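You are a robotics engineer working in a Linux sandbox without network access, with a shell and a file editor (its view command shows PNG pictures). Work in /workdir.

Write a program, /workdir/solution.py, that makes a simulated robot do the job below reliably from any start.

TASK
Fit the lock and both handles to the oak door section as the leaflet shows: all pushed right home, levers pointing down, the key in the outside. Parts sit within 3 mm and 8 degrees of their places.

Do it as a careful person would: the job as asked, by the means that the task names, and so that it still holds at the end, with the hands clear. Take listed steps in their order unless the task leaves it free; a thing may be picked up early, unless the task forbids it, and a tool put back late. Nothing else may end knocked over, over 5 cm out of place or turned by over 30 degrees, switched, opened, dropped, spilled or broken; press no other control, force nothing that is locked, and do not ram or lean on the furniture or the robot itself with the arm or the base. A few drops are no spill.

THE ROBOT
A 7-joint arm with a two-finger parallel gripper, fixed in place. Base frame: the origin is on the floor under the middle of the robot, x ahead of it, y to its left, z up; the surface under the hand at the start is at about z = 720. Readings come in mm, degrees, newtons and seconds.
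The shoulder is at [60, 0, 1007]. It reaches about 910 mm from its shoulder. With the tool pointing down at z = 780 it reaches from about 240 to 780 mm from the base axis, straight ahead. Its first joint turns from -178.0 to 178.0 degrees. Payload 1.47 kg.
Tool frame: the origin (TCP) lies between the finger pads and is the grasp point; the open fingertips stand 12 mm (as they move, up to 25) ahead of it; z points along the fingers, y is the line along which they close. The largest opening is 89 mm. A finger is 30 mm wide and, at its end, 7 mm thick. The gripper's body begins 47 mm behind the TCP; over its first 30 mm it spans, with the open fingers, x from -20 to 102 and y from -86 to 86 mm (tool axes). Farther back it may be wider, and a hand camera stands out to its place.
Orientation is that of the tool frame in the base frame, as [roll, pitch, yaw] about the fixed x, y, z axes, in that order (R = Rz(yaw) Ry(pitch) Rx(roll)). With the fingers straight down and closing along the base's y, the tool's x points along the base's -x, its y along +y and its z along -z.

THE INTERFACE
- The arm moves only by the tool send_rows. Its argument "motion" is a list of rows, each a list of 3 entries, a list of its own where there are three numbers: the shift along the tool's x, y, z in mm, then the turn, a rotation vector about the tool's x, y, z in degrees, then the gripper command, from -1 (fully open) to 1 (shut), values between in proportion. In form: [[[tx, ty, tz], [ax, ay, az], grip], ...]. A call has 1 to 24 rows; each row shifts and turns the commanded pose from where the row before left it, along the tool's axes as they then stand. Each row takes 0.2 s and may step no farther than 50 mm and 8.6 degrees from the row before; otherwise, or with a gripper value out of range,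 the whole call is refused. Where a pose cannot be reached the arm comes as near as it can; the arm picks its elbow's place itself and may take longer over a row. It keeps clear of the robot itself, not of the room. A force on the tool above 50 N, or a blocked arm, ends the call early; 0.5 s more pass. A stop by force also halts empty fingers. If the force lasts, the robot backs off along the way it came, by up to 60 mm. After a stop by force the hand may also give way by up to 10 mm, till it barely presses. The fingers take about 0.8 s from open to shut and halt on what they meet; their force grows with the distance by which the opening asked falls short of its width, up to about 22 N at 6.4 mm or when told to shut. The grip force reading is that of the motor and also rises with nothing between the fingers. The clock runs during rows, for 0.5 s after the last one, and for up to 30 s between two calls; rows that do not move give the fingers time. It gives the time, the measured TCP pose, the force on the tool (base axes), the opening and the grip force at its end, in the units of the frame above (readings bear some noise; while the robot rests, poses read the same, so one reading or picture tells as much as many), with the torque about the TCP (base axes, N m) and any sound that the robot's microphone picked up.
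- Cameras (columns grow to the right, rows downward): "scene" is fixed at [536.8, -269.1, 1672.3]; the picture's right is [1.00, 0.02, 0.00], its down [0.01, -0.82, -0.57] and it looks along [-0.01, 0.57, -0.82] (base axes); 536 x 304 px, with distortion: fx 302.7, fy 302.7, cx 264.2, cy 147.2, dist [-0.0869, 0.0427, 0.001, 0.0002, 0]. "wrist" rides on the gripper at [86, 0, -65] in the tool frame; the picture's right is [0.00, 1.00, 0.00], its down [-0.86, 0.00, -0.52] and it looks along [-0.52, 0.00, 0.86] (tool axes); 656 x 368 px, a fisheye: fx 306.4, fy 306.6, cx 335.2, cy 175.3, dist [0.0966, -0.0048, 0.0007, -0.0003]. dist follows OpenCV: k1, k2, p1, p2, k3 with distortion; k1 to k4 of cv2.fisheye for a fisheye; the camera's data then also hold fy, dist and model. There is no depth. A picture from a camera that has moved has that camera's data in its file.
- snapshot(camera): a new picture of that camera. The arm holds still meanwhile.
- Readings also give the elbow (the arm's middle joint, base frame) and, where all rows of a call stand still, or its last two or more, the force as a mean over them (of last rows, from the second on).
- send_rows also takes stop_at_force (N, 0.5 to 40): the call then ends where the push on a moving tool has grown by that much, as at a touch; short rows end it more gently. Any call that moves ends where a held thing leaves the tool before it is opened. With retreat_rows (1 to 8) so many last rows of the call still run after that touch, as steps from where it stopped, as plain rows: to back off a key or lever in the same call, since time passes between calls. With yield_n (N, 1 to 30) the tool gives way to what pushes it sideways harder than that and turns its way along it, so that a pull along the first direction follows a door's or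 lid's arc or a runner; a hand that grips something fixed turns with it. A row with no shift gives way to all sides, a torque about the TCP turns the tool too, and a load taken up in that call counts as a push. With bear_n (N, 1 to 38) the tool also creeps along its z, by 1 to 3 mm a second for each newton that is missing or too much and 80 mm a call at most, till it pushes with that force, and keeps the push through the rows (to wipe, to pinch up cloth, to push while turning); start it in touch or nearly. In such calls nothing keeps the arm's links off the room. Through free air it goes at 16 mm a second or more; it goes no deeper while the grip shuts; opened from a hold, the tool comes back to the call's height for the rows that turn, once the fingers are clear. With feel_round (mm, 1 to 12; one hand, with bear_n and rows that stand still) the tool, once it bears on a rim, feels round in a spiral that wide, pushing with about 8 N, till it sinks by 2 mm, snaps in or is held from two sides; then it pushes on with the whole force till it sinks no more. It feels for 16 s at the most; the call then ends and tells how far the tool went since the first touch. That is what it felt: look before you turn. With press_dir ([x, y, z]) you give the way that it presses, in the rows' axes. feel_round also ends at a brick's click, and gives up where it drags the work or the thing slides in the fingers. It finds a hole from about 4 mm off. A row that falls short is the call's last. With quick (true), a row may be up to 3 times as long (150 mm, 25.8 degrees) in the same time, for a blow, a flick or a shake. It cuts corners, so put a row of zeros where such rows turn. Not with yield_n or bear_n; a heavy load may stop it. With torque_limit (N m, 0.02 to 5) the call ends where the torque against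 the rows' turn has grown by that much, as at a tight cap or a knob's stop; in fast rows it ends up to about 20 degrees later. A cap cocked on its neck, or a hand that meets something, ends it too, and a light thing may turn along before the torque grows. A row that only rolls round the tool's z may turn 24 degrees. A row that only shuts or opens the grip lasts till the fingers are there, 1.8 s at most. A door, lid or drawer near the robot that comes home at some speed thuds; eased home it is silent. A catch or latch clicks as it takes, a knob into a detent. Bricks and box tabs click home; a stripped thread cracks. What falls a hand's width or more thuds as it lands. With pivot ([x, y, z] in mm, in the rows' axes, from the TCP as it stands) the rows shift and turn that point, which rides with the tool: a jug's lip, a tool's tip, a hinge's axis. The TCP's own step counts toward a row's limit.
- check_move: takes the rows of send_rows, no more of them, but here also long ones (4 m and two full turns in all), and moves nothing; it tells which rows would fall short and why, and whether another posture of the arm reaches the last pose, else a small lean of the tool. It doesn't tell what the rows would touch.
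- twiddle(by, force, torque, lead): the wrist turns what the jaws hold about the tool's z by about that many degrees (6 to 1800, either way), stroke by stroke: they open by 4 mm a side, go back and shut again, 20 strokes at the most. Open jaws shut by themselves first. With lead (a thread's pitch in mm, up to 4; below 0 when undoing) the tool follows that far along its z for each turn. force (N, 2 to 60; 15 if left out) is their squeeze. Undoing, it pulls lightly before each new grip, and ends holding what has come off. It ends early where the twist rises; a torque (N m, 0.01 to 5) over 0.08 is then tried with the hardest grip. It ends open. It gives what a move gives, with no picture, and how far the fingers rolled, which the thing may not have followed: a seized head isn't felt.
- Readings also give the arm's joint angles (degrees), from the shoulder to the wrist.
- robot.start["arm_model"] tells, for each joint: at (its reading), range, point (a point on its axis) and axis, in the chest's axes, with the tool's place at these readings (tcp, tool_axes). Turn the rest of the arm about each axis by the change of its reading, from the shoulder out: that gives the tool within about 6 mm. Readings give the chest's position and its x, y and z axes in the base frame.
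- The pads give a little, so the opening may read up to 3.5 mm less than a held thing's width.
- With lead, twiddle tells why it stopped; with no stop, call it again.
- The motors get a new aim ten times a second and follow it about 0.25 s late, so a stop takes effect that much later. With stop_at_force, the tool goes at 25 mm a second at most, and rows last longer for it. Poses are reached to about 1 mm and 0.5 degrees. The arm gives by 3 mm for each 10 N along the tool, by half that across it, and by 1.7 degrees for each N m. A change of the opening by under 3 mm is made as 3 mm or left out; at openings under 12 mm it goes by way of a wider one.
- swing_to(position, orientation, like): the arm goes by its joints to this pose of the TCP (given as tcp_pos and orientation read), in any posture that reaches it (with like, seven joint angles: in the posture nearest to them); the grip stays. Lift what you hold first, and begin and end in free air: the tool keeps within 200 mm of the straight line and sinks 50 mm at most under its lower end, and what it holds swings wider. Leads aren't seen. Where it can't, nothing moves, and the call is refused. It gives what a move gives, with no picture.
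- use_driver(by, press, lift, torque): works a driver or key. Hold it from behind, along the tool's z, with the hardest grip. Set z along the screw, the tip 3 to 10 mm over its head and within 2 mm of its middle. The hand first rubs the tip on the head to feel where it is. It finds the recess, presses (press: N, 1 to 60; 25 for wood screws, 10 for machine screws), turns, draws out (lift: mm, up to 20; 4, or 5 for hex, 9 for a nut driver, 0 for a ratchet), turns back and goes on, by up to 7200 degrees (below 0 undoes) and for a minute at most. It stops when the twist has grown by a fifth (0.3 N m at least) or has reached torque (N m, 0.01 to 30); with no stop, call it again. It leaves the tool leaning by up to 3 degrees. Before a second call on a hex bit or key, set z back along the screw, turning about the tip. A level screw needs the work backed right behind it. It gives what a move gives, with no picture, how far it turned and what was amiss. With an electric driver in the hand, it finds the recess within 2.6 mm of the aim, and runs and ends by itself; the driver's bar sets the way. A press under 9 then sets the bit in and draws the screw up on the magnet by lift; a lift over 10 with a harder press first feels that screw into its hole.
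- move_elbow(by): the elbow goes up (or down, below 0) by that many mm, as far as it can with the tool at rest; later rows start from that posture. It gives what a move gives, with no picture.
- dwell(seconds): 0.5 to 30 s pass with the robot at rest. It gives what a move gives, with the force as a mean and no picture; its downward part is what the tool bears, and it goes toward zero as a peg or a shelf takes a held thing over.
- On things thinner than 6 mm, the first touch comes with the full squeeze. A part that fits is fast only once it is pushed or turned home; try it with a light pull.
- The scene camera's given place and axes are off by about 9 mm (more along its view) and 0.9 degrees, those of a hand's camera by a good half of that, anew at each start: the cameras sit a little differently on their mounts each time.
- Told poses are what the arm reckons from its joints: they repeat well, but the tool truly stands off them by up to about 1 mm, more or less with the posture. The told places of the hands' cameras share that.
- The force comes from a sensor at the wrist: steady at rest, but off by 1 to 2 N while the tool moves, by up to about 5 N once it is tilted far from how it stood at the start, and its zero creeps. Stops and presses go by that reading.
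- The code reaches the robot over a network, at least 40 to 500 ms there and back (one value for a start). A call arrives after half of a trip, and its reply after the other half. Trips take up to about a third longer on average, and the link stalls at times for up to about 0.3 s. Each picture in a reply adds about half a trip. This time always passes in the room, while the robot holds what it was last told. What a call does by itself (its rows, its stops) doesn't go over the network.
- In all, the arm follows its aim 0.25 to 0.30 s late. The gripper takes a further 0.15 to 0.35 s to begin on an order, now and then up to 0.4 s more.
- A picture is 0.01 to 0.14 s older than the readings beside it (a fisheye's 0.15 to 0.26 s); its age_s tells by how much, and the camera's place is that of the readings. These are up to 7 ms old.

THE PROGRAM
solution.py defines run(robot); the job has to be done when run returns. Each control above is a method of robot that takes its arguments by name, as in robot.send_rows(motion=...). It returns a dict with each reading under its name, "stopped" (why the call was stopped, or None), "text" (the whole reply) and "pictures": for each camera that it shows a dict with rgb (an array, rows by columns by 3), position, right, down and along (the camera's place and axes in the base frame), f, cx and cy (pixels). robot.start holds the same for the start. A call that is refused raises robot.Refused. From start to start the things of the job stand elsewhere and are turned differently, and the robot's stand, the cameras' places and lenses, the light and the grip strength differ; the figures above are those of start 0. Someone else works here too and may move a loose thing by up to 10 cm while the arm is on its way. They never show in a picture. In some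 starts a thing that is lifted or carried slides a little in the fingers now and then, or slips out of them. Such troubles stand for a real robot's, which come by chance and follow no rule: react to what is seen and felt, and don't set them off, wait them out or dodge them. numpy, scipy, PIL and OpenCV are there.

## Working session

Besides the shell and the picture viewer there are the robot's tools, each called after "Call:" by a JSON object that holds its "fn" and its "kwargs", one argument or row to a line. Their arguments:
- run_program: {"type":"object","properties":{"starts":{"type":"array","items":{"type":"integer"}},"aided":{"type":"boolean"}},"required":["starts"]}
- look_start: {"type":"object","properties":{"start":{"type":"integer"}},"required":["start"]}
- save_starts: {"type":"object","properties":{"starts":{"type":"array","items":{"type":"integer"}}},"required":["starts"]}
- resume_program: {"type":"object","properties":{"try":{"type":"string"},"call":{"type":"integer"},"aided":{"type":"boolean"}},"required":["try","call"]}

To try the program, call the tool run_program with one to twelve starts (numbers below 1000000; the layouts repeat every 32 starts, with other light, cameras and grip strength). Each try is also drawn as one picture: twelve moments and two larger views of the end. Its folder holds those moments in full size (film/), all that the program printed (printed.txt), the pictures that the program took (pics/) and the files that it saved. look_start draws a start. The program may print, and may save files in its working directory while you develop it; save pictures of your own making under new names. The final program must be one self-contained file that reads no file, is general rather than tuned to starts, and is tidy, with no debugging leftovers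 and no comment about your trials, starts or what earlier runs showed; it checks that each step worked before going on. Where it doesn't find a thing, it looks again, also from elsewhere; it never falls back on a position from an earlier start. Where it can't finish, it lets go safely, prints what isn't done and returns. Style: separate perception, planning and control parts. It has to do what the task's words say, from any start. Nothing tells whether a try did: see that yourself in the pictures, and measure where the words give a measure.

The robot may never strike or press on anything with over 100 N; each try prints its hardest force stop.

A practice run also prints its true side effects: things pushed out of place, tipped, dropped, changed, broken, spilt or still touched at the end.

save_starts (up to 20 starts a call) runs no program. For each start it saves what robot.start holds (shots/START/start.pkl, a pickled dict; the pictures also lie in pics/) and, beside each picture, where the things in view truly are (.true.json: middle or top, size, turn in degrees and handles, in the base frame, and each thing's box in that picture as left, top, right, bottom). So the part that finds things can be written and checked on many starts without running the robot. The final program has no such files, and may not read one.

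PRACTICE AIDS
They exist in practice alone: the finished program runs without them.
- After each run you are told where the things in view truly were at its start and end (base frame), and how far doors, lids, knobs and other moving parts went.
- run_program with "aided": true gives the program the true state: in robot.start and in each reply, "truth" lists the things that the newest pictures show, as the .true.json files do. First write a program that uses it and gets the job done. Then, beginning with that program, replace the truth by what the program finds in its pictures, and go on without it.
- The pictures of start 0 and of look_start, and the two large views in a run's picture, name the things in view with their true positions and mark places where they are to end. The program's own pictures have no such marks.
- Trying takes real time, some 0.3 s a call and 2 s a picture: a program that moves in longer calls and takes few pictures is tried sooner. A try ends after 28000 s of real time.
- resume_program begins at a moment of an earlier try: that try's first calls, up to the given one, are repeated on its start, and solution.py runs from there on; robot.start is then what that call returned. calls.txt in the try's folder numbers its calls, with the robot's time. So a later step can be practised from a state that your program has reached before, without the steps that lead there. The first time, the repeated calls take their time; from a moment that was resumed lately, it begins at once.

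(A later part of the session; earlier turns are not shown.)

```bash
cd /workdir; cat src/grips.py src/arm.py src/debug.py
```

```text
# =============================================================================
# Planning: ways to hold each kind of part, and how it goes into the door
# =============================================================================

PAD_HALF = 15.0
ODD = 3.0                           # the cost of grips that are meant for parts in odd places
FEELS = [(0, 0, 0), (0.7, 0, 0), (-0.7, 0, 0), (0, 0.7, 0), (0, -0.7, 0), (0, 0, 2), (0, 0, -2),
         (1.4, 0, 0), (-1.4, 0, 0), (1.0, 1.0, 0), (-1.0, -1.0, 0), (1.0, -1.0, 0), (-1.0, 1.0, 0)]     # sideways, upwards, roll


class Contact:
    """Where the pads touch a part: along a line on either side of a point, on flat or on round faces."""

    def __init__(self, point, closing, line, length, width, flat):
        self.point, self.closing, self.line = np.array(point, float), closing, line
        self.length, self.width, self.flat = length, width, flat

    def grips(self, approach, leans, offsets, depths, cost=0.0, exact=True):
        """Grips whose pads cover enough of the line: turned about the closing axis, moved sideways, and more or less deep."""
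        spots = np.linspace(-0.5, 0.5, 21)[:, None] * self.length * self.line
        spots = spots + np.array([-1, 1])[:, None, None] * (0 if self.flat else 2.5) * np.cross(self.closing, self.line)
        for lean, offset, depth in itertools.product(leans, offsets, depths):
            ahead = apply(turn(self.closing, lean), approach)
            side = unit(np.cross(self.closing, ahead))
            covered = np.all((np.abs(spots @ side - offset) < PAD_HALF - 0.5) & (spots @ ahead < depth - 0.3), 0)
            cover = covered.mean() * self.length / min(self.length, 24)
            place = self.point + offset * side - (fingertip(self.width) - depth) * ahead
            for sign in (1, -1) if cover > 0.55 else ():
                yield Grip(self, frame(place, sign * side, ahead), cost + 2 * max(0, 1 - cover) + max(0, 7 - depth) / 15, exact)

    def corner_grips(self, approach, leans, dip, cost=0.0, exact=True):
        """Leaning grips for a part that lies flat: the pads' lowest corner goes no deeper than dip."""
        for lean in leans:
            ahead = apply(turn(self.closing, lean), approach)
            side = unit(np.cross(self.closing, ahead))
            corner = dip * approach + np.sign(lean) * np.cross(self.closing, approach) * -1.2
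            place = self.point + corner - np.sign(side @ approach) * PAD_HALF * side - fingertip(self.width) * ahead
            for sign in (1, -1):
                yield Grip(self, frame(place, sign * side, ahead), cost + abs(lean) / 60, exact)

    def seated(self, held):
        """The part's pose in the tool frame once the pads have centred and squared it."""
        axis = held[:3, :3] @ (self.closing if self.flat else self.line)
        square = np.sign(axis[1]) * Y if self.flat else unit(axis * (1, 0, 1))
        point, swing = apply(held, self.point), np.cross(axis, square)
        return shift(point * (1, 0, 1)) @ turn(unit(swing), np.degrees(np.linalg.norm(swing))) @ shift(-point) @ held


class Grip:
    """The tool's pose in a part's frame. Only exact grips serve to fit the part; the others just move it."""

    def __init__(self, contact, tool, cost=0.0, exact=True):
        self.contact, self.tool, self.cost, self.exact, self.width = contact, tool, cost, exact, contact.width


def lock_grips():
    for x in (0, -15, 12):
        faceplate = Contact((x, 0, -1.2), Y, X, 60, 22, True)
        yield from faceplate.grips(-Z, range(-45, 46, 15), [0], [8], abs(x) / 30)
        for skew in (-12, -7, 7, 12):
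            yield from faceplate.grips(apply(turn(X, skew), -Z), (-15, 0, 15), [0], [8], abs(x) / 30 + abs(skew) / 8, False)
        for approach in (Y, -Y):
            yield from Contact((x, 0, -37), Z, X, 60, 74, True).grips(approach, (-12, 0, 12), [0], (2, 4), abs(x) / 30, False)
    for x in (-50, 0, 50):
        yield from Contact((x, 0, -55), Y, X, 40, 13, True).grips(Z, range(-90, 91, 30), [0], [8], ODD, False)
        yield from Contact((1.5 * x, 0, -1.2), Y, X, 36, 22, True).grips(-Z, range(-90, 91, 30), [0], [8], ODD, False)
        for approach in (Y, -Y):
            yield from Contact((x, 0, -37), Z, X, 40, 74, True).grips(approach, range(-90, 91, 30), [0], (2, 4), ODD, False)


def cylinder_grips():
    for approach, end in itertools.product((Z, -Z), (-1, 1)):
        contact = Contact((-8.2, end * 22.8, 0), X, Y, 20, 32.8, False)
        yield from contact.grips(approach, range(-30, 31, 10), (-7, -4.5, 0, 4.5, 7), (3, 4, 6))
        yield from contact.grips(approach, (-90, -65, -45, 45, 65, 90), [0], [4], ODD, False)
    for y in (-20, 0, 20):
        yield from Contact((0, y, 0), Z, Y, 24, 16.5, False).grips(X, range(0, 360, 30), [0], [5], ODD, False)
    yield from Contact((-8, 0, 0), Y, X, 30, 65.6, True).grips(Z, range(0, 360, 30), [0], [3], ODD, False)


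def spindle_grips():
    for roll in (0, 90, 180, 270):
        closing, approach = apply(turn(Y, roll), [X, -Z])
        yield from Contact((0, 0, 0), closing, Y, 60, 7.8, True).grips(approach, range(-33, 34, 11), [0], (2.5, 7))
        for y in (-42, -22, 22, 42):
            yield from Contact((0, y, 0), closing, Y, 24, 7.8, True).grips(approach, range(-90, 91, 18), [0], (2.5, 5), ODD, False)


def disc_grips(middle):
    for roll in range(0, 360, 10):
        closing, approach = apply(turn(Y, roll), [X, -Z])
        contact = Contact((0, middle, 0), closing, Y, 9.7, 49.4, False)
        yield from contact.grips(approach, range(-60, 61, 15), (-11.5, -9, 0, 9, 11.5), (4, 7))
        for face in (Y, -Y):
            yield from contact.grips(face, [0], [0], [3.6], exact=False)
            yield from contact.corner_grips(face, (-36, -30, -24, -15, 15, 24, 30, 36), 3.6, 0.5)
        yield from Contact(middle * Y - 17 * approach, Y, closing, 20, 9.7, True).grips(approach, (-30, 0, 30), [0], [4], ODD, False)


def lever_grips():
    for y in (-40, -36, -44):
        yield from Contact((0, y, 0), X, Y, 36, 18.6, True).grips(-Z, range(-30, 31, 10), [0], (20, 12), abs(y + 40) / 20)
    for z, face, roll in itertools.product((-40, -32, -50, -62), (0, 180), (0, -8, 8, -16, 16, -28, 28)):
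        closing, approach = apply(turn(Z, face + roll), [Y, -X])
        contact, cost = Contact((0, -46.6, z), closing, Z, 60, 18.2, False), abs(z + 40) / 20 + abs(roll) / 40
        yield from contact.grips(approach, [0], [0], (6, 4), cost, False)
        for dip in (7.6, 6.2):
            yield from contact.corner_grips(approach, (-45, -38, -31, -24, -15, 15), dip, cost + (7.6 - dip) / 3, False)
    for roll in range(0, 360, 20):
        closing, approach = apply(turn(Z, roll), [Y, -X])
        for z in (-30, -65, -100):
            yield from Contact((0, -46.6, z), closing, Z, 28, 18.2, False).grips(approach, range(-90, 91, 30), [0], [5], ODD, False)
        closing, approach = apply(turn(Y, roll), [X, -Z])
        yield from Contact((0, -16, 0), closing, Y, 30, 18.6, False).grips(approach, range(-90, 91, 30), [0], [5], ODD, False)


def key_grips():
    for approach in (Z, -Z):
        yield from Contact((0, -13.5, 0), X, Y, 16, 24.8, True).grips(approach, range(-30, 31, 10), (-5, 5), (2.5, 7))
        yield from Contact((0, -0.7, 0), Y, X, 8, 52.2, True).grips(approach, (-20, 0, 20), (-9, 0, 9), [2.5], ODD, False)
    for closing, approach, width in ((X, Z, 24.8), (Z, X, 7.8)):
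        contact = Contact((0, -13.5, 0), closing, Y, 16, width, True)
        yield from contact.grips(approach, range(0, 360, 20), (-12, 0, 12), (2.5, 5), ODD, False)


class Fitting:
    """How a kind of part is put into the door.

    It first meets something when depth short of home. It may be let go when most_short from home and
    pushed on, with the fingers open by straddle, at its back. Its leading end lies front ahead of its
    origin and reaches down by sole; if that end is a pair of pegs, they stand so far to either side.
    """

    def __init__(self, grips, depth, most_short, back, front=0.0, sole=0.0, straddle=0, pegs=0.0):
        self.grips, self.depth, self.most_short, self.back = list(grips), depth, most_short, np.array(back, float)
        self.front, self.sole, self.straddle, self.pegs = front, sole, straddle, pegs


FITTINGS = {LOCK: Fitting(lock_grips(), 74, 34, (12, 0, 0)),
            CYLINDER: Fitting(cylinder_grips(), 55, 16, (-8, -33, 0), 33, 8.5),
            SPINDLE: Fitting(spindle_grips(), 77, 44, (0, -55, 0), 55, 4),
            PLATE: Fitting(disc_grips(0), 11, 3, (0, -5, 0), 5, 25, 41),
            ROSE: Fitting(disc_grips(-4.9), 33, 4, (0, -10, 0), 12.5, 2.75, 24, 19.2),
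            LEVER: Fitting(lever_grips(), 23, 3, (0, -58.3, 0), 0, 9.5),
            KEY: Fitting(key_grips(), 25.4, 2, (0, -26.9, 0), 25.4, 1)}
STEPS = (LOCK,), (CYLINDER, SPINDLE), (PLATE, ROSE), (LEVER,), (KEY,)      # the leaflet's order
# =============================================================================
# Control: the arm, the hand and the hand camera
# =============================================================================

MOST_ROWS = 24


class Setback(Exception):
    """A step went wrong in a way that calls for a new look and a new plan."""


def told_pose(reply):
    return pose(Rotation.from_euler("xyz", reply["orientation"], degrees=True).as_matrix(), reply["tcp_pos"])


class Arm:
    """Moves the tool and keeps track of it: tool is where it is, goal where the motors were last told to take it."""

    def __init__(self, robot):
        self.robot, self.opening = robot, FULL_OPENING
        self.note(robot.start)
        view = robot.start["pictures"]["wrist"]
        self.mount = Mount(inv(self.tool) @ frame(view["position"], view["right"], view["along"]))

    def note(self, reply, goal=None, trust=0.0):
        """Take in the readings. A goal that was followed is kept, but drawn towards the measured pose by trust."""
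        self.tool, self.q = told_pose(reply), np.array(reply["joint angles"], float)
        self.width, self.force = max(0.0, reply["width"]), np.array(reply["wrist_force"], float)
        give = np.array([2.5, 1.0]) + np.array([0.8, 0.2]) * max(0, np.linalg.norm(self.force) - 2)
        followed = goal is not None and not reply["stopped"] and np.all(gap_between(goal, self.tool) < give)
        self.goal = blend(goal, self.tool, trust) if followed else self.tool

    def send(self, poses, **options):
        """One call through these poses; whether it ran to its end.

        The robot takes shifts in tenths of a mm, and its joints stick in short steps.
        """
        rows, goal = [], self.goal
        for T in poses:
            step = untwist(inv(goal) @ T)
            rows.append([step[:3].round(1).tolist(), step[3:].round(2).tolist(), 1 - 2 * self.opening / FULL_OPENING])
            goal = goal @ twist(rows[-1][0] + rows[-1][1])
        reply = self.robot.send_rows(motion=rows, **options)
        self.note(reply, None if "bear_n" in options else goal, 0.35 * (max(np.linalg.norm(row[0]) for row in rows) > 2))
        return not reply["stopped"]

    def follow(self, poses, **options):
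        """Lead the tool through the poses and let it come to rest; whether it got there."""
        poses = [T for A, B in zip([self.goal, *poses], [*poses, poses[-1]]) for T in in_steps(A, B, 44, 7.5)]
        while poses:
            poses[:1] = in_steps(self.goal, poses[0], 48, 8.3)
            batch, poses = poses[:MOST_ROWS], poses[MOST_ROWS:]
            if not self.send(batch, **options) or gap_between(self.tool, batch[-1])[0] > 20:
                return False
        return True

    def go(self, leg):
        """Go along a leg: by the joints if it gives a posture and that isn't refused; whether the tool got there."""
        if leg.posture is not None:
            goal = leg.poses[-1]
            angles = Rotation.from_matrix(goal[:3, :3]).as_euler("xyz", degrees=True)
            with contextlib.suppress(self.robot.Refused):
                self.note(self.robot.swing_to(position=goal[:3, 3].tolist(), orientation=angles.tolist(), like=leg.posture.tolist()))
                return gap_between(self.tool, goal)[0] < 20
        return self.follow(leg.poses)

    def slide(self, goal, step, force=None):
        """Go straight to the goal in steps of this length, or until the push grows by force."""
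        return self.follow(in_steps(self.goal, goal, step, 3), **({"stop_at_force": force} if force else {}))

    def press(self, goal, force):
        """Push straight on to the goal, making up for how the arm gives, or until the push has grown by force; then ease off."""
        way, unloaded, aim = unit((goal - self.goal)[:3, 3]), self.force, goal
        for _ in range(5):
            left = force - max(0, (unloaded - self.force) @ way)
            if left < 1 or not self.slide(aim, 1.0, left) or (goal - self.tool)[:3, 3] @ way < 0.5:
                break
            aim = raised(self.goal, ((goal - self.tool)[:3, 3] @ way) * way)
        self.slide(self.tool, 2)

    def touch_down(self, reach, force):
        """Sink by small steps until the tool is pushed up with this force; its pose then, or None."""
        start, unloaded = self.goal, self.force[2]
        for depth in np.arange(0.5, reach, 0.5):
            self.send([raised(start, -depth * Z)])
            if self.force[2] - unloaded > force:
                return self.tool
        return None

    def feel_in(self, way, width, force):
        """Bear on a rim along the way, feel round for the hole, and push on into it."""
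        self.send([self.goal] * 2, bear_n=force, feel_round=width, press_dir=(way @ self.tool[:3, :3]).tolist())

    def rest(self, rows):
        """Hold still for so many rows; the opening then."""
        self.send([self.goal] * rows)
        return self.width

    def open_to(self, opening):
        if abs(opening - self.opening) > 0.5:
            self.opening = min(opening, FULL_OPENING)
            self.send([self.goal])
            self.send([self.goal])

    def picture(self):
        return Picture(self.robot.snapshot(camera="wrist")["pictures"]["wrist"], self.tool, self.width, self.mount)


# ---------------- development harness ----------------
import pickle, time, base64, traceback, zlib
np.set_printoptions(suppress=True, linewidth=200, precision=1)
class G: trace=None; calls=0; truth=[]; shots=[]; job=None; t0=0; log=None; clock=0; text=''
def L(*a):
    print(f'[{G.calls}]',*a,file=G.log,flush=True)
class Counting:
    def __init__(s,r): s.r=r; s.start=r.start; s.Refused=r.Refused
    def __getattr__(s,n):
        f=getattr(s.r,n)
        def g(**k):
            rep=f(**k); G.calls+=1; G.clock=rep.get('clock',G.clock)
            if n=='snapshot':
                G.truth=rep.get('truth') or []; G.view={a:b for a,b in rep['pictures']['wrist'].items() if a!='rgb'}
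            else:
                G.text=rep['text']; G.trace is not None and G.trace.append(f"{rep['tcp_pos'][2]%10:.1f}/{rep['wrist_force'][2]:.1f}"); ex=[l for l in G.text.split('\n') if any(w in l for w in('sound','hear','click','thud'))]
                if (rep['stopped'] and 'as much as was asked' not in rep['stopped']) or ex: L('   stop:',str(rep['stopped']).replace('stopped in ','').replace('the force on the tool changed by as much as was asked','F').replace('; the commanded pose now lies on the row\'s line, as far along as the tool got','')[:110],'F',np.array(rep['wrist_force']),ex)
            return rep
        return g
ALLK=(DOOR,)+BOARDS+LEAFLETS+PARTS
NAMES={'lock':'sash lock','cylinder':'lock cylinder','spindle':'square spindle','keyhole plate':'keyhole plate','rose':'lever rose','lever':'steel lever','key':'door key'}
def terr(item):
    e=[item.centre-x['centre'] for x in G.truth if x['name']==NAMES.get(item.kind.name,item.kind.name)]
    return min(e,key=np.linalg.norm) if e else None
def tdepth(i):
    e=terr(Item(i.kind,G.job.scene.home_of(i))); return '' if e is None else f'{-e@G.job.scene.home_of(i)[:3,:3]@i.kind.entry:.1f}'
def state(job):
    sc=job.scene
    return dict(items=[(ALLK.index(i.kind),i.T,i.support,i.home) for i in sc.items],mount=job.arm.mount.T,opening=job.arm.opening,calls=G.calls,tool=job.arm.tool,lost=[(ALLK.index(i.kind),i.T,i.support,i.home) for i in sc.lost])
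def wrapm(cls,name,before=None,after=None):
    f=getattr(cls,name)
    def g(*a,**k):
        t=time.process_time(); b=before(*a,**k) if before else None
        r=f(*a,**k)
        if after: after(r,b,time.process_time()-t,*a,**k)
        return r
    setattr(cls,name,g)
def dl(T): return apply(inv(G.job.scene.foot),T[:3,3]).round()
def desc(m):
    if m is None: return 'NONE'
    f=lambda s:f"{steepness(s.tool):.0f}/{wrap(heading(s.tool[:,0])-heading(s.tool[:3,3]-(60,0,0))):.0f} {s.cost:.1f}" if s else '-'
    if m.site is None: return f'CLEAR c{m.cost:.1f} take {f(m.take)}'
    return f"{'HOME%d'%m.site.home if m.site.home is not None else 'st'+str(dl(m.site.T))} c{m.cost:.1f} take {f(m.take)} leave {f(m.leave)} sh{m.leave.short:.0f}"
def _pic(r,b,t,arm):
    if len(G.shots)%10==9: save()
    G.shots.append(dict(G.view,call=G.calls,q=arm.q,T=arm.tool,width=arm.width,truth=G.truth,state=state(G.job),held=G.job.load and G.job.load.part in G.job.scene.items and (G.job.scene.items.index(G.job.load.part),G.job.load.held)))
wrapm(Arm,'picture',None,_pic)
def _adv(job,part,*a):
    G.states[G.calls]=dict(state(job),bench=job.scene.bench); save()
    L(f'== {part.kind.name} at {dl(shift(part.centre))} clock {G.clock:.0f} cpu {time.process_time():.0f} wall {time.time()-G.t0:.0f}')
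wrapm(Job,'advance',_adv)
wrapm(Job,'survey',None,lambda r,b,t,job:L('survey',f'door {job.scene.door.T[:3,3]} {job.scene.door.support:.2f}',' '.join(f'{i.kind.name[:4]} {i.support:.2f}' for i in job.scene.items[1:]),f'{t:.0f}s'))
wrapm(Scene,'review',lambda sc,*a:{i:i.T for i in sc.items},lambda r,b,t,sc,P,*a:L(' review',len(P),' '.join(f"{i.kind.name[:6]} {i.support:.2f} d{np.linalg.norm(apply(T,i.shape.centre)-i.centre):.1f}/{gap_between(T,i.T)[1]:.0f}"+(' GONE' if i not in sc.items else '') for i,T in b.items() if T is not i.T),f'{t:.0f}s'))
def allerr(i,P):
    e=[np.linalg.norm(i.centre-x['centre']) for s in G.shots[-len(P):] for x in s['truth'] if x['name']==NAMES.get(i.kind.name,i.kind.name)]
    return min(e,default=-1)
wrapm(Scene,'find_missing',lambda sc,*a,**k:list(sc.items),lambda r,b,t,sc,P,*a,**k:L(' found',' '.join(f'{i.kind.name[:6]} {i.support:.2f} {dl(shift(i.centre))} up{i.T[2,:3].round(2)} e{allerr(i,P):.0f}' if i.kind in PARTS and k else i.kind.name[:4] for i in sc.items if i not in b),f'{t:.0f}s'))
wrapm(Scene,'seek',None,lambda r,b,t,sc,kind,spots,P,o,tumbled=False:tumbled and L('  tumbled',kind.name,len(spots),r and f'{r.support:.2f} e{allerr(r,P):.0f}',f'{t:.0f}s'))
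wrapm(Scene,'find_hanging',None,lambda r,b,t,sc,p,P:p.home is not None and L('  hanging',p.kind.name,f'{p.support:.2f}'))
wrapm(Planner,'clearing',None,lambda r,b,t,*a:L(' clearing',desc(r),f'{t:.0f}s'))
wrapm(Planner,'parking',None,lambda r,b,t,*a:L(' parking',desc(r),f'{t:.0f}s'))
wrapm(Job,'nudge',lambda job,p,a:L(' nudge',p.kind.name,a,dl(shift(p.centre))),lambda r,b,t,job,p,a:L(' nudged',dl(shift(p.centre)),f'{t:.0f}s'))
def _search(job,*a):
    G.states[G.calls]=dict(state(job),bench=job.scene.bench); save(); L('== search',[i.kind.name for i in job.scene.lost],[k.name for k in job.scene.missing()])
wrapm(Job,'search',_search)
wrapm(Planner,'next_move',None,lambda r,b,t,pl,part,grip=None,stops=2,at=None:at is None and L(' plan',desc(r),f'{t:.0f}s'))
wrapm(Planner,'carry_on',None,lambda r,b,t,*a:L(' carry',desc(r)))
wrapm(Planner,'route',None,lambda r,b,t,*a:(r is None or t>2) and L(' route',r and len(r),f'{t:.0f}s','q',G.job.arm.q))
wrapm(Scene,'confirm',lambda sc,p,pic:p.T,lambda r,b,t,sc,p,pic:L(f' confirm {p.support:.2f}',untwist(inv(b)@p.T),'err',terr(p)))
def _see(r,b,t,ld,v):
    it=Item(ld.part.kind,G.job.arm.tool@ld.held); e=terr(it)
    L(f' held {ld.part.support:.2f} w{G.job.arm.width:.1f}',untwist(inv(b)@ld.held),'err',None if e is None else e@G.job.scene.door.T[:3,:3],'SLID' if len(ld.views)==1 and len(ld.supports)>1 else '','DOUBT' if ld.in_doubt else '')
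wrapm(Load,'see',lambda ld,v:ld.held,_see)
def _td(r,b,t,arm,reach,force):
    L(f'  touch {force}',None if r is None else f'{b[2,3]-r[2,3]:.2f}',' '.join(G.trace) if G.verbose>1 else ''); G.trace=None
def _td0(arm,*a): G.trace=[]; return arm.tool
wrapm(Arm,'touch_down',_td0,_td)
wrapm(Job,'aim',None,lambda r,b,t,job,site:L('  aim',(r-site.T)[:3,3]@job.scene.door.T[:3,:3],untwist(inv(site.T)@r)[3:]))
wrapm(Scene,'register',lambda sc,pic,base:pic.tool,lambda r,b,t,sc,pic,base:base is not None and G.verbose and L('  reg',(r-b)[:3,3]@sc.door.T[:3,:3]))
wrapm(Scene,'target',None,lambda r,b,t,sc,p,site,pic:p.kind.anchor and site.home is not None and L('  anchor',(r-site.T)[:3,3]@sc.door.T[:3,:3]))
wrapm(Job,'lead',None,lambda r,b,t,job,T,site,short,*a:(abs(r-short)>0.8 or a[0]==1.2 or short==site.depth+4) and L(f'  lead {short:.1f} -> {r:.1f} F',job.arm.force@job.scene.door.T[:3,:3],'off',(T-site.T)[:3,3]@job.scene.door.T[:3,:3]))
wrapm(Job,'push',lambda job,p,w,f:L(' push',p.kind.name,f))
wrapm(Arm,'slide',None,lambda r,b,t,arm,goal,step,force=None:not r and not G.job.load and L(f'  slide stop {gap_between(arm.tool,goal)[0]:.1f} short F',arm.force@G.job.scene.door.T[:3,:3]))
wrapm(Arm,'press',lambda arm,*a:(arm.tool,arm.force),lambda r,b,t,arm,goal,force:L(f'  press {force} moved',(arm.tool-b[0])[:3,3]@G.job.scene.door.T[:3,:3],'left',(goal-arm.tool)[:3,3]@G.job.scene.door.T[:3,:3]))
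wrapm(Job,'pick',None,lambda r,b,t,job,*a:L(' picked F',job.arm.force))
def _insp(r,b,t,sc,P):
    L(' inspect',len(P),' '.join(f"{i.kind.name[:6]}{i.home} {i.support:.2f} {untwist(inv(sc.home_of(i))@i.T)[:3]@i.kind.entry:.1f}({tdepth(i)})" for i,T in b.items() if T is not i.T),'PROUD',[p.kind.name for p in r],'LOST',[i.kind.name for i in b if i not in sc.items],f'{t:.0f}s')
wrapm(Scene,'inspect',lambda sc,*a:{i:i.T for i in sc.fitted()},_insp)
def _init(s,*a):
    Exception.__init__(s,*a); L('SETBACK',*a)
Setback.__init__=_init
def save(): pickle.dump(dict(shots=G.shots,states=G.states,start=G.start),open('dev.pkl','wb'))
def run(robot):
    G.t0=time.time(); G.log=open('log.txt','w'); G.states={}; G.verbose=1; G.shots=[]; G.calls=0
    robot=Counting(robot)
    if RESUME:
        R=pickle.loads(zlib.decompress(base64.b64decode(RESUME))); robot.start=dict(robot.start,**R['start']); G.calls=R['calls']
    G.start={k:robot.start[k] for k in('arm_model','chest position')}; G.start['pictures']={'wrist':{k:v for k,v in robot.start['pictures']['wrist'].items() if k!='rgb'}}
    if RESUME and 'tcp_pos' not in robot.start: robot.start.update(robot.r.send_rows(motion=[[[0,0,0],[0,0,0],1-2*R['opening']/FULL_OPENING]]),pictures=G.start['pictures']); G.calls+=1
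    job=G.job=Job(robot)
    if RESUME:
        sc=job.scene; job.arm.mount.T=R['mount']; job.arm.opening=R['opening']; sc.bench=R['bench']
        for k,T,s,h in R['items']: i=Item(ALLK[k],T); i.support=s; i.home=h; sc.items.append(i)
        for k,T,s,h in R.get('lost',[]): i=Item(ALLK[k],T); i.home=h; sc.lost.append(i)
        sc.door=sc.items[0]; sc.put_up_walls(); job.survey=lambda:None
    if STOP is not None:
        global STEPS
        STEPS=STEPS[:STOP]
    try: job.run()
    except Exception: L(traceback.format_exc()); print(traceback.format_exc()[-200:])
    finally: L(f'END clock {G.clock:.0f} cpu {time.process_time():.0f} wall {time.time()-G.t0:.0f}'); save()
```

```bash
cd /workdir; cat src/shape.py src/cam.py
```

```text
# =============================================================================
# Shapes: convex solids, with the edges that a camera sees on them
# =============================================================================

ALONG_X = pose(np.c_[Y, Z, X])      # a sketch in (y, z), drawn out along x
ALONG_Y = pose(np.c_[X, Z, Y])      # a sketch in (x, z), drawn out along y
ALONG_Z = np.eye(4)                 # a sketch in (x, y), drawn out along z
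GREY, YELLOW, RED = range(3)        # kinds of colour; oak and brass count as yellow
VIEW_DIRECTIONS = np.array([np.sqrt(1 - z * z) * level(137.5 * k) + z * Z
                            for k, z in enumerate(np.linspace(-0.995, 0.995, 200))])


def rectangle(a0, a1, b0, b1):
    return np.array([[a0, b0], [a1, b0], [a1, b1], [a0, b1]], float)


def arc(centre, radius, start=0.0, end=360.0, count=241):
    angles = np.radians(np.linspace(start, end, count))
    return np.array(centre) + radius * np.c_[np.cos(angles), np.sin(angles)]


def lift(sketch, height, plane):
    return apply(plane, np.c_[sketch, np.full(len(sketch), float(height))])


def dotted(corners, spacing):
    """Evenly spaced points on a line through these corners, and its tangents there."""
    steps = np.diff(corners, axis=0)
    run = np.r_[0, np.cumsum(np.linalg.norm(steps, axis=1))]
    count = max(1, round(run[-1] / spacing))
    at = (np.arange(count) + 0.5) / count * run[-1]
    piece = np.searchsorted(run, at) - 1
    tangents = unit(steps[piece])
    return corners[piece] + tangents * (at - run[piece])[:, None], tangents


class Solid:
    """A convex outline drawn out from low to high."""

    def __init__(self, sketch, low, high, plane):
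        sides = unit(np.roll(sketch, -1, 0) - sketch) @ np.array([[0.0, -1], [1, 0]])
        sides *= np.sign(np.sum(sides * (sketch - sketch.mean(0)), 1))[:, None]
        bottom, top = lift(sketch, low, plane), lift(sketch, high, plane)
        self.normals = np.r_[np.c_[sides, np.zeros(len(sides))], [-Z, Z]] @ plane[:3, :3].T
        self.offsets = -np.sum(self.normals * np.r_[bottom, bottom[:1], top[:1]], 1)
        self.corners = np.r_[bottom, top]
        self.centre = self.corners.mean(0)
        self.radius = np.linalg.norm(self.corners - self.centre, axis=1).max()
        self.edges = [np.array(ends) for k in range(len(sketch))
                      for ends in ((bottom[k - 1], bottom[k]), (top[k - 1], top[k]), (bottom[k], top[k]))]

    @cached_property
    def outline(self):
        spacing = np.clip(self.radius / 8, 4, 10)
        return np.concatenate([self.corners] + [dotted(ends, spacing)[0] for ends in self.edges])

    def distance(self, points):
        """How far the points are from it at least; below zero inside."""
        return (self.normals @ points.T + self.offsets[:, None]).max(0)

    def hides(self, eye, rays, slack=0.25):
        """Which of the rays from the eye pass through it before they end."""
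        rate = self.normals @ rays.T
        with np.errstate(divide="ignore", invalid="ignore"):
            at = -(self.normals @ eye + self.offsets + slack)[:, None] / rate
        return np.where(rate < 0, at, 0).max(0) < np.where(rate >= 0, at, 1).min(0)


class Shape:
    """Solids, and sample points on the edges that show in pictures."""

    def __init__(self, spacing=5.0):
        self.spacing, self.solids, self.rods, self.templates = spacing, [], [], {}
        self.points, self.tangents, self.probes = np.zeros((3, 0, 3))
        self.colours = np.zeros(0, int)

    def tint(self, colour, start, end, count=8):
        """A row of points that show this colour from any side."""
        self.probes, self.colours = np.r_[self.probes, np.linspace(start, end, count)], np.r_[self.colours, [colour] * count]
        return self

    def line(self, corners, spacing=None):
        points, tangents = dotted(np.array(corners, float), spacing or self.spacing)
        self.points, self.tangents = np.r_[self.points, points], np.r_[self.tangents, tangents]
        return self

    def mark(self, sketch, height, plane=ALONG_Z, spacing=None):
        """A closed outline on a face."""
        return self.line(lift(np.r_[sketch, sketch[:1]], height, plane), spacing)

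    def prism(self, sketch, low, high, plane=ALONG_Z, edges=True):
        self.solids.append(Solid(np.array(sketch, float), *sorted((low, high)), plane))
        for ends in self.solids[-1].edges if edges else ():
            self.line(ends)
        return self

    def box(self, x0, x1, y0, y1, z0, z1, edges=True):
        return self.prism(rectangle(x0, x1, y0, y1), z0, z1, edges=edges)

    def rod(self, centre, radius, low, high, plane, rims=(True, True)):
        """A round rod; where its sides show depends on the view."""
        self.prism(arc(centre, radius, count=17)[:-1], low, high, plane, edges=False)
        for height in itertools.compress((low, high), rims):
            self.mark(arc(centre, radius), height, plane)
        self.rods.append((plane @ shift(*centre, 0), radius, low, high))
        return self

    @cached_property
    def outline(self):
        return np.concatenate([solid.outline for solid in self.solids])

    @cached_property
    def centre(self):
        return (self.outline.min(0) + self.outline.max(0)) / 2

    @cached_property
    def radius(self):
        return np.linalg.norm(self.outline - self.centre, axis=1).max()

    @cached_property
    def spheres(self):
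        return np.array([[*solid.centre, solid.radius] for solid in self.solids])

    @cached_property
    def ledges(self):
        """Points along the middle of the solids' tops, where no other solid covers them."""
        points = []
        for low, high in ((solid.corners.min(0), solid.corners.max(0)) for solid in self.solids):
            row = np.linspace(low[0], high[0], 2 * int((high[0] - low[0]) / 65) + 3)[1::2]
            points += [(x, (low[1] + high[1]) / 2, high[2]) for x in row]
        return np.array([point for point in points if self.distance(np.array([point]) + 3 * Z, 1) > 0])

    def edges(self, eye):
        """Edge points and their tangents for an eye at this place."""
        points, tangents = [self.points], [self.tangents]
        for plane, radius, low, high in self.rods:
            local = apply(inv(plane), eye)
            spread = np.degrees(np.arccos(min(1.0, radius / max(np.hypot(*local[:2]), 1e-6))))
            for side in (-spread, spread):
                ends = apply(plane, radius * level(heading(local) + side) + np.outer((low, high), Z))
                on_side, along = dotted(ends, self.spacing)
                points.append(on_side)
                tangents.append(along)
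        return np.concatenate(points), np.concatenate(tangents)

    def template(self, view, count=64):
        """A fixed number of the edge points that show from one of the VIEW_DIRECTIONS, with their tangents."""
        if view not in self.templates:
            eye = self.centre + 400 * VIEW_DIRECTIONS[view]
            points, tangents = self.edges(eye)
            shown = np.flatnonzero(~self.hides(eye, points) & (np.abs(tangents @ VIEW_DIRECTIONS[view]) < 0.9))
            self.templates[view] = np.stack([points, tangents])[:, shown[np.linspace(0, len(shown) - 1, count).astype(int)]]
        return self.templates[view]

    def hides(self, eye, points):
        """Which of the points lie behind a solid, seen from the eye."""
        hidden, rays = np.zeros(len(points), bool), points - eye
        towards = self.spheres[:, :3] - eye
        near = (unit(rays) @ towards.T) ** 2 > (towards ** 2).sum(1) - self.spheres[:, 3] ** 2
        for k in np.flatnonzero(near.any(0)):
            hidden[near[:, k]] |= self.solids[k].hides(eye, rays[near[:, k]])
        return hidden

    def distance(self, points, limit):
        """How near the points come to the solids, if nearer than limit."""
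        points = points[np.linalg.norm(points - self.centre, axis=1) < self.radius + limit]
        near = cdist(points, self.spheres[:, :3]) < self.spheres[:, 3] + max(limit, 0)
        return min([limit] + [self.solids[k].distance(points[near[:, k]]).min() for k in np.flatnonzero(near.any(0))])


class Thing:
    """A shape at a pose."""

    def __init__(self, shape, T):
        self.shape, self.T = shape, T

    @property
    def centre(self):
        return apply(self.T, self.shape.centre)

    def hides(self, eye, points):
        local = inv(self.T)
        return self.shape.hides(apply(local, eye), apply(local, points))

    def distance(self, points, limit):
        return self.shape.distance(apply(inv(self.T), points), limit)

    def clearance(self, other, limit):
        """The gap to another thing, if less than limit; below zero where they overlap."""
        if np.linalg.norm(self.centre - other.centre) > self.shape.radius + other.shape.radius + limit:
            return limit
        limit = self.distance(apply(other.T, other.shape.outline), limit)
        return other.distance(apply(self.T, self.shape.outline), limit)
# =============================================================================
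# Perception: pictures, and fitting shapes to the edges in them
# =============================================================================

EDGE_WAYS = 8                       # edges are sorted into so many directions
BORDER = 100                        # blank pixels round the maps of edges


class Mount:
    """Where the hand camera sits in the tool frame; fits correct it."""

    def __init__(self, T):
        self.T = T


class Picture:
    """A picture of the hand camera, with the tool's pose and opening at that moment."""

    def __init__(self, data, tool, opening, mount):
        self.rgb, self.tool, self.mount = data["rgb"], tool, mount
        self.blinds = [Thing(fingers_shape(round(opening)), tool)]
        self.focal, self.centre = np.array([data["f"], data["fy"]]), np.array([data["cx"], data["cy"]])
        self.distortion = [float(k) for k in data["dist"]]
        self.size = np.array(self.rgb.shape[1::-1])
        opponent = np.array([[0.33, 0.34, 0.33], [0.8, -0.8, 0], [0.45, 0.45, -0.9]], np.float32)
        tones = self.rgb.astype(np.float32) @ opponent.T
        self.tones = cv2.GaussianBlur(tones * np.float32(140 / np.percentile(tones[..., 0], 75)), (0, 0), 0.6)
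        self.explain([])

    def move_to(self, tool):
        self.tool, self.blinds = tool, [Thing(blind.shape, tool @ inv(self.tool) @ blind.T) for blind in self.blinds]

    def in_tool_frame(self, things):
        """The same picture with the tool at the origin; the things hide in it what they hid."""
        twin = copy.copy(self)
        twin.blinds = [*self.blinds, *things]
        twin.move_to(np.eye(4))
        return twin

    @property
    def camera(self):
        return self.tool @ self.mount.T

    @property
    def eye(self):
        return self.camera[:3, 3]

    def pixels(self, local):
        """Pixels of points that are given in the camera's frame."""
        off_axis = np.hypot(local[..., 0], local[..., 1]) + 1e-9
        angle = np.arctan2(off_axis, local[..., 2])
        (k1, k2, k3, k4), square = self.distortion, angle * angle
        radius = angle * (1 + square * (k1 + square * (k2 + square * (k3 + square * k4))))
        return local[..., :2] * (radius / off_axis)[..., None] * self.focal + self.centre

    def project(self, points):
        return self.pixels(apply(inv(self.camera), points))

    def sample(self, pixels):
        pixels = np.ascontiguousarray(pixels, np.float32)
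        return cv2.remap(self.tones, pixels, None, cv2.INTER_LINEAR, borderMode=cv2.BORDER_REPLICATE)

    def visible(self, points, things):
        """Which points are in the picture, with neither the fingers nor one of the things before them."""
        pixels = self.project(points)
        seen = np.all((pixels >= 3) & (pixels <= self.size - 4), -1)
        things, eye = [*self.blinds, *things], self.eye
        towards = np.array([thing.centre for thing in things]) - eye
        near = (unit(points[seen] - eye) @ towards.T) ** 2 > (towards ** 2).sum(1) - [thing.shape.radius ** 2 for thing in things]
        for thing in itertools.compress(things, near.any(0)):
            seen[seen] = ~thing.hides(eye, points[seen])
        return seen

    def explain(self, things, backdrops=()):
        """From now on, searches pass over these things; of the backdrops, and of large flat tops, just over the edges."""
        self.free, self.maps = np.ones(self.rgb.shape[:2], np.uint8), {}
        for thing in [*self.blinds, *things]:
            for solid in thing.shape.solids if thing not in backdrops else ():
                outline = apply(inv(self.camera) @ thing.T, solid.outline)
                flat_top = thing.shape.radius > 150 and np.ptp(solid.corners[:, 2]) < 30
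                if not flat_top and outline[:, 2].min() > 5:
                    cv2.fillConvexPoly(self.free, cv2.convexHull(self.pixels(outline).astype(np.int32)), 0)
            points = apply(thing.T, thing.shape.points)
            for u, v in self.project(points[self.visible(points, [thing])]).astype(int):
                cv2.circle(self.free, (u, v), 2, 0, -1)
        self.free = cv2.erode(self.free, np.ones((5, 5)))

    def evidence(self, scale):
        """Maps, shrunk by scale: of unexplained edges in each direction, and of how ill each colour suits."""
        if scale not in self.maps:
            tones, free = (cv2.resize(image, None, fx=1 / scale, fy=1 / scale, interpolation=cv2.INTER_AREA)
                           for image in (self.tones, self.free.astype(np.float32)))
            gx, gy = (cv2.Scharr(tones, -1, *way, scale=1 / 16) for way in ((1, 0), (0, 1)))
            doubled = ((gy - 1j * gx) ** 2).sum(2) / (np.abs(tones[..., 0]) / 120 + 0.15)
            strength = free ** 2 * np.abs(doubled) / (np.abs(doubled) + 14.0 ** 2)
            layers = [strength * np.cos(np.angle(doubled) - 2 * np.pi * k / EDGE_WAYS).clip(0) ** 2 for k in range(EDGE_WAYS)]
            layers = np.array([cv2.GaussianBlur(cv2.dilate(layer, np.ones((3, 3))), (0, 0), 0.8) for layer in layers])
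            layers = np.r_[layers - 0.8 * layers.mean(0), -2 * free * np.moveaxis(colour_misfit(tones), -1, 0)]
            self.maps[scale] = np.pad((60 * layers).astype(np.int8), ((0, 0), (BORDER, BORDER), (BORDER, BORDER)))
        return self.maps[scale]


def colour_misfit(tones):
    """From 0 to 1, how ill these tones suit GREY, YELLOW and RED."""
    red, yellow = (tones[..., k] / (tones[..., 0] + 15) for k in (1, 2))
    return np.stack([(yellow - 0.25) / 0.2, (0.3 - yellow) / 0.15, (0.45 - red) / 0.2], -1).clip(0, 1)


class Edges:
    """A thing's visible edge points in one picture, each with the steps in tone across it."""

    def __init__(self, picture, thing, things, reach):
        self.picture, self.thing = picture, thing
        points, tangents = thing.shape.edges(apply(inv(thing.T), picture.eye))
        seen = picture.visible(apply(thing.T, points), things)
        pixels = picture.project(apply(thing.T, points))
        along = picture.project(apply(thing.T, points + tangents)) - pixels
        seen &= np.linalg.norm(along, axis=1) > 0.15
        self.rounded = np.flatnonzero(seen) >= len(thing.shape.points)
        self.points, self.origin, along = points[seen], pixels[seen], unit(along[seen])
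        self.normals = along @ np.array([[0.0, 1], [-1, 0]])
        self.offsets, self.strengths = np.zeros((2, len(self.points), 4))
        if len(self.points):
            self.find_steps(along, reach)

    def smeared(self, lines, along, shifts):
        """The mean tones on these lines of pixels as they are shifted along the edge."""
        pixels = lines + np.reshape(shifts, (-1, 1, 1, 1)) * along[:, None]
        return self.picture.sample(pixels.reshape(-1, *lines.shape[1:])).reshape(*pixels.shape[:3], 3).mean(0)

    def find_steps(self, along, reach):
        across = np.arange(-reach - 1.5, reach + 1.6, 0.5)
        lines = self.origin[:, None] + across[:, None] * self.normals[:, None]
        profile = self.smeared(lines, along, (-1.3, 0, 1.3))
        light = np.abs(profile[..., :1]) / 120 + 0.15
        change = profile[:, 2:] - profile[:, :-2]
        if self.rounded.any():              # polished rods have highlights within, so their sides are told by hue
            wide = self.smeared(lines[self.rounded], along[self.rounded], np.arange(-4.5, 5, 1.5))
            hue = wide / (wide[..., :1] + 15)
            change[self.rounded, :, 1:] = 600 * light[self.rounded, 1:-1] * (hue[:, 2:, 1:] - hue[:, :-2, 1:])
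            change[self.rounded, :, 0] *= 0.2
        step = np.linalg.norm(change / np.sqrt(light[:, 1:-1]), axis=2)
        before, at, after = step[:, :-2], step[:, 1:-1], step[:, 2:]
        peaks = np.where((at > before) & (at >= after) & (at > 3.0), at, 0)
        place = across[2:-2] + 0.25 * (before - after) / np.minimum(before - 2 * at + after, -1e-6)
        best = np.argsort(-peaks, 1)[:, :4]
        self.offsets = np.take_along_axis(place, best, 1).clip(-reach - 1, reach + 1)
        self.strengths = np.take_along_axis(peaks, best, 1)

    def misses(self, spread):
        """Each point's way in pixels to its likeliest step, and the trust in that step."""
        moved = np.sum((self.picture.project(apply(self.thing.T, self.points)) - self.origin) * self.normals, 1)
        ways = self.offsets - moved[:, None]
        trust = self.strengths ** 2 / (self.strengths ** 2 + 8.0 ** 2) * np.exp(-0.5 * (ways / spread) ** 2)
        best = np.argmax(trust * self.strengths ** 0.5, 1)[:, None]
        return np.take_along_axis(ways, best, 1)[:, 0], np.take_along_axis(trust, best, 1)[:, 0]

    def slopes(self, about):
        """How the points move across their edges with a twist of the thing in the frame about, and of the camera."""
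        points = apply(inv(about) @ self.thing.T, self.points)
        to_camera = inv(self.picture.camera) @ about
        local = apply(to_camera, points)
        rate = np.sum((self.picture.pixels(local[:, None] + 0.01 * np.eye(3)) - self.picture.pixels(local)[:, None])
                      * self.normals[:, None], 2) / 0.01
        own = rate @ to_camera[:3, :3]
        return np.c_[own, np.radians(np.cross(points, own)), -rate, -np.radians(np.cross(local, rate))]
```

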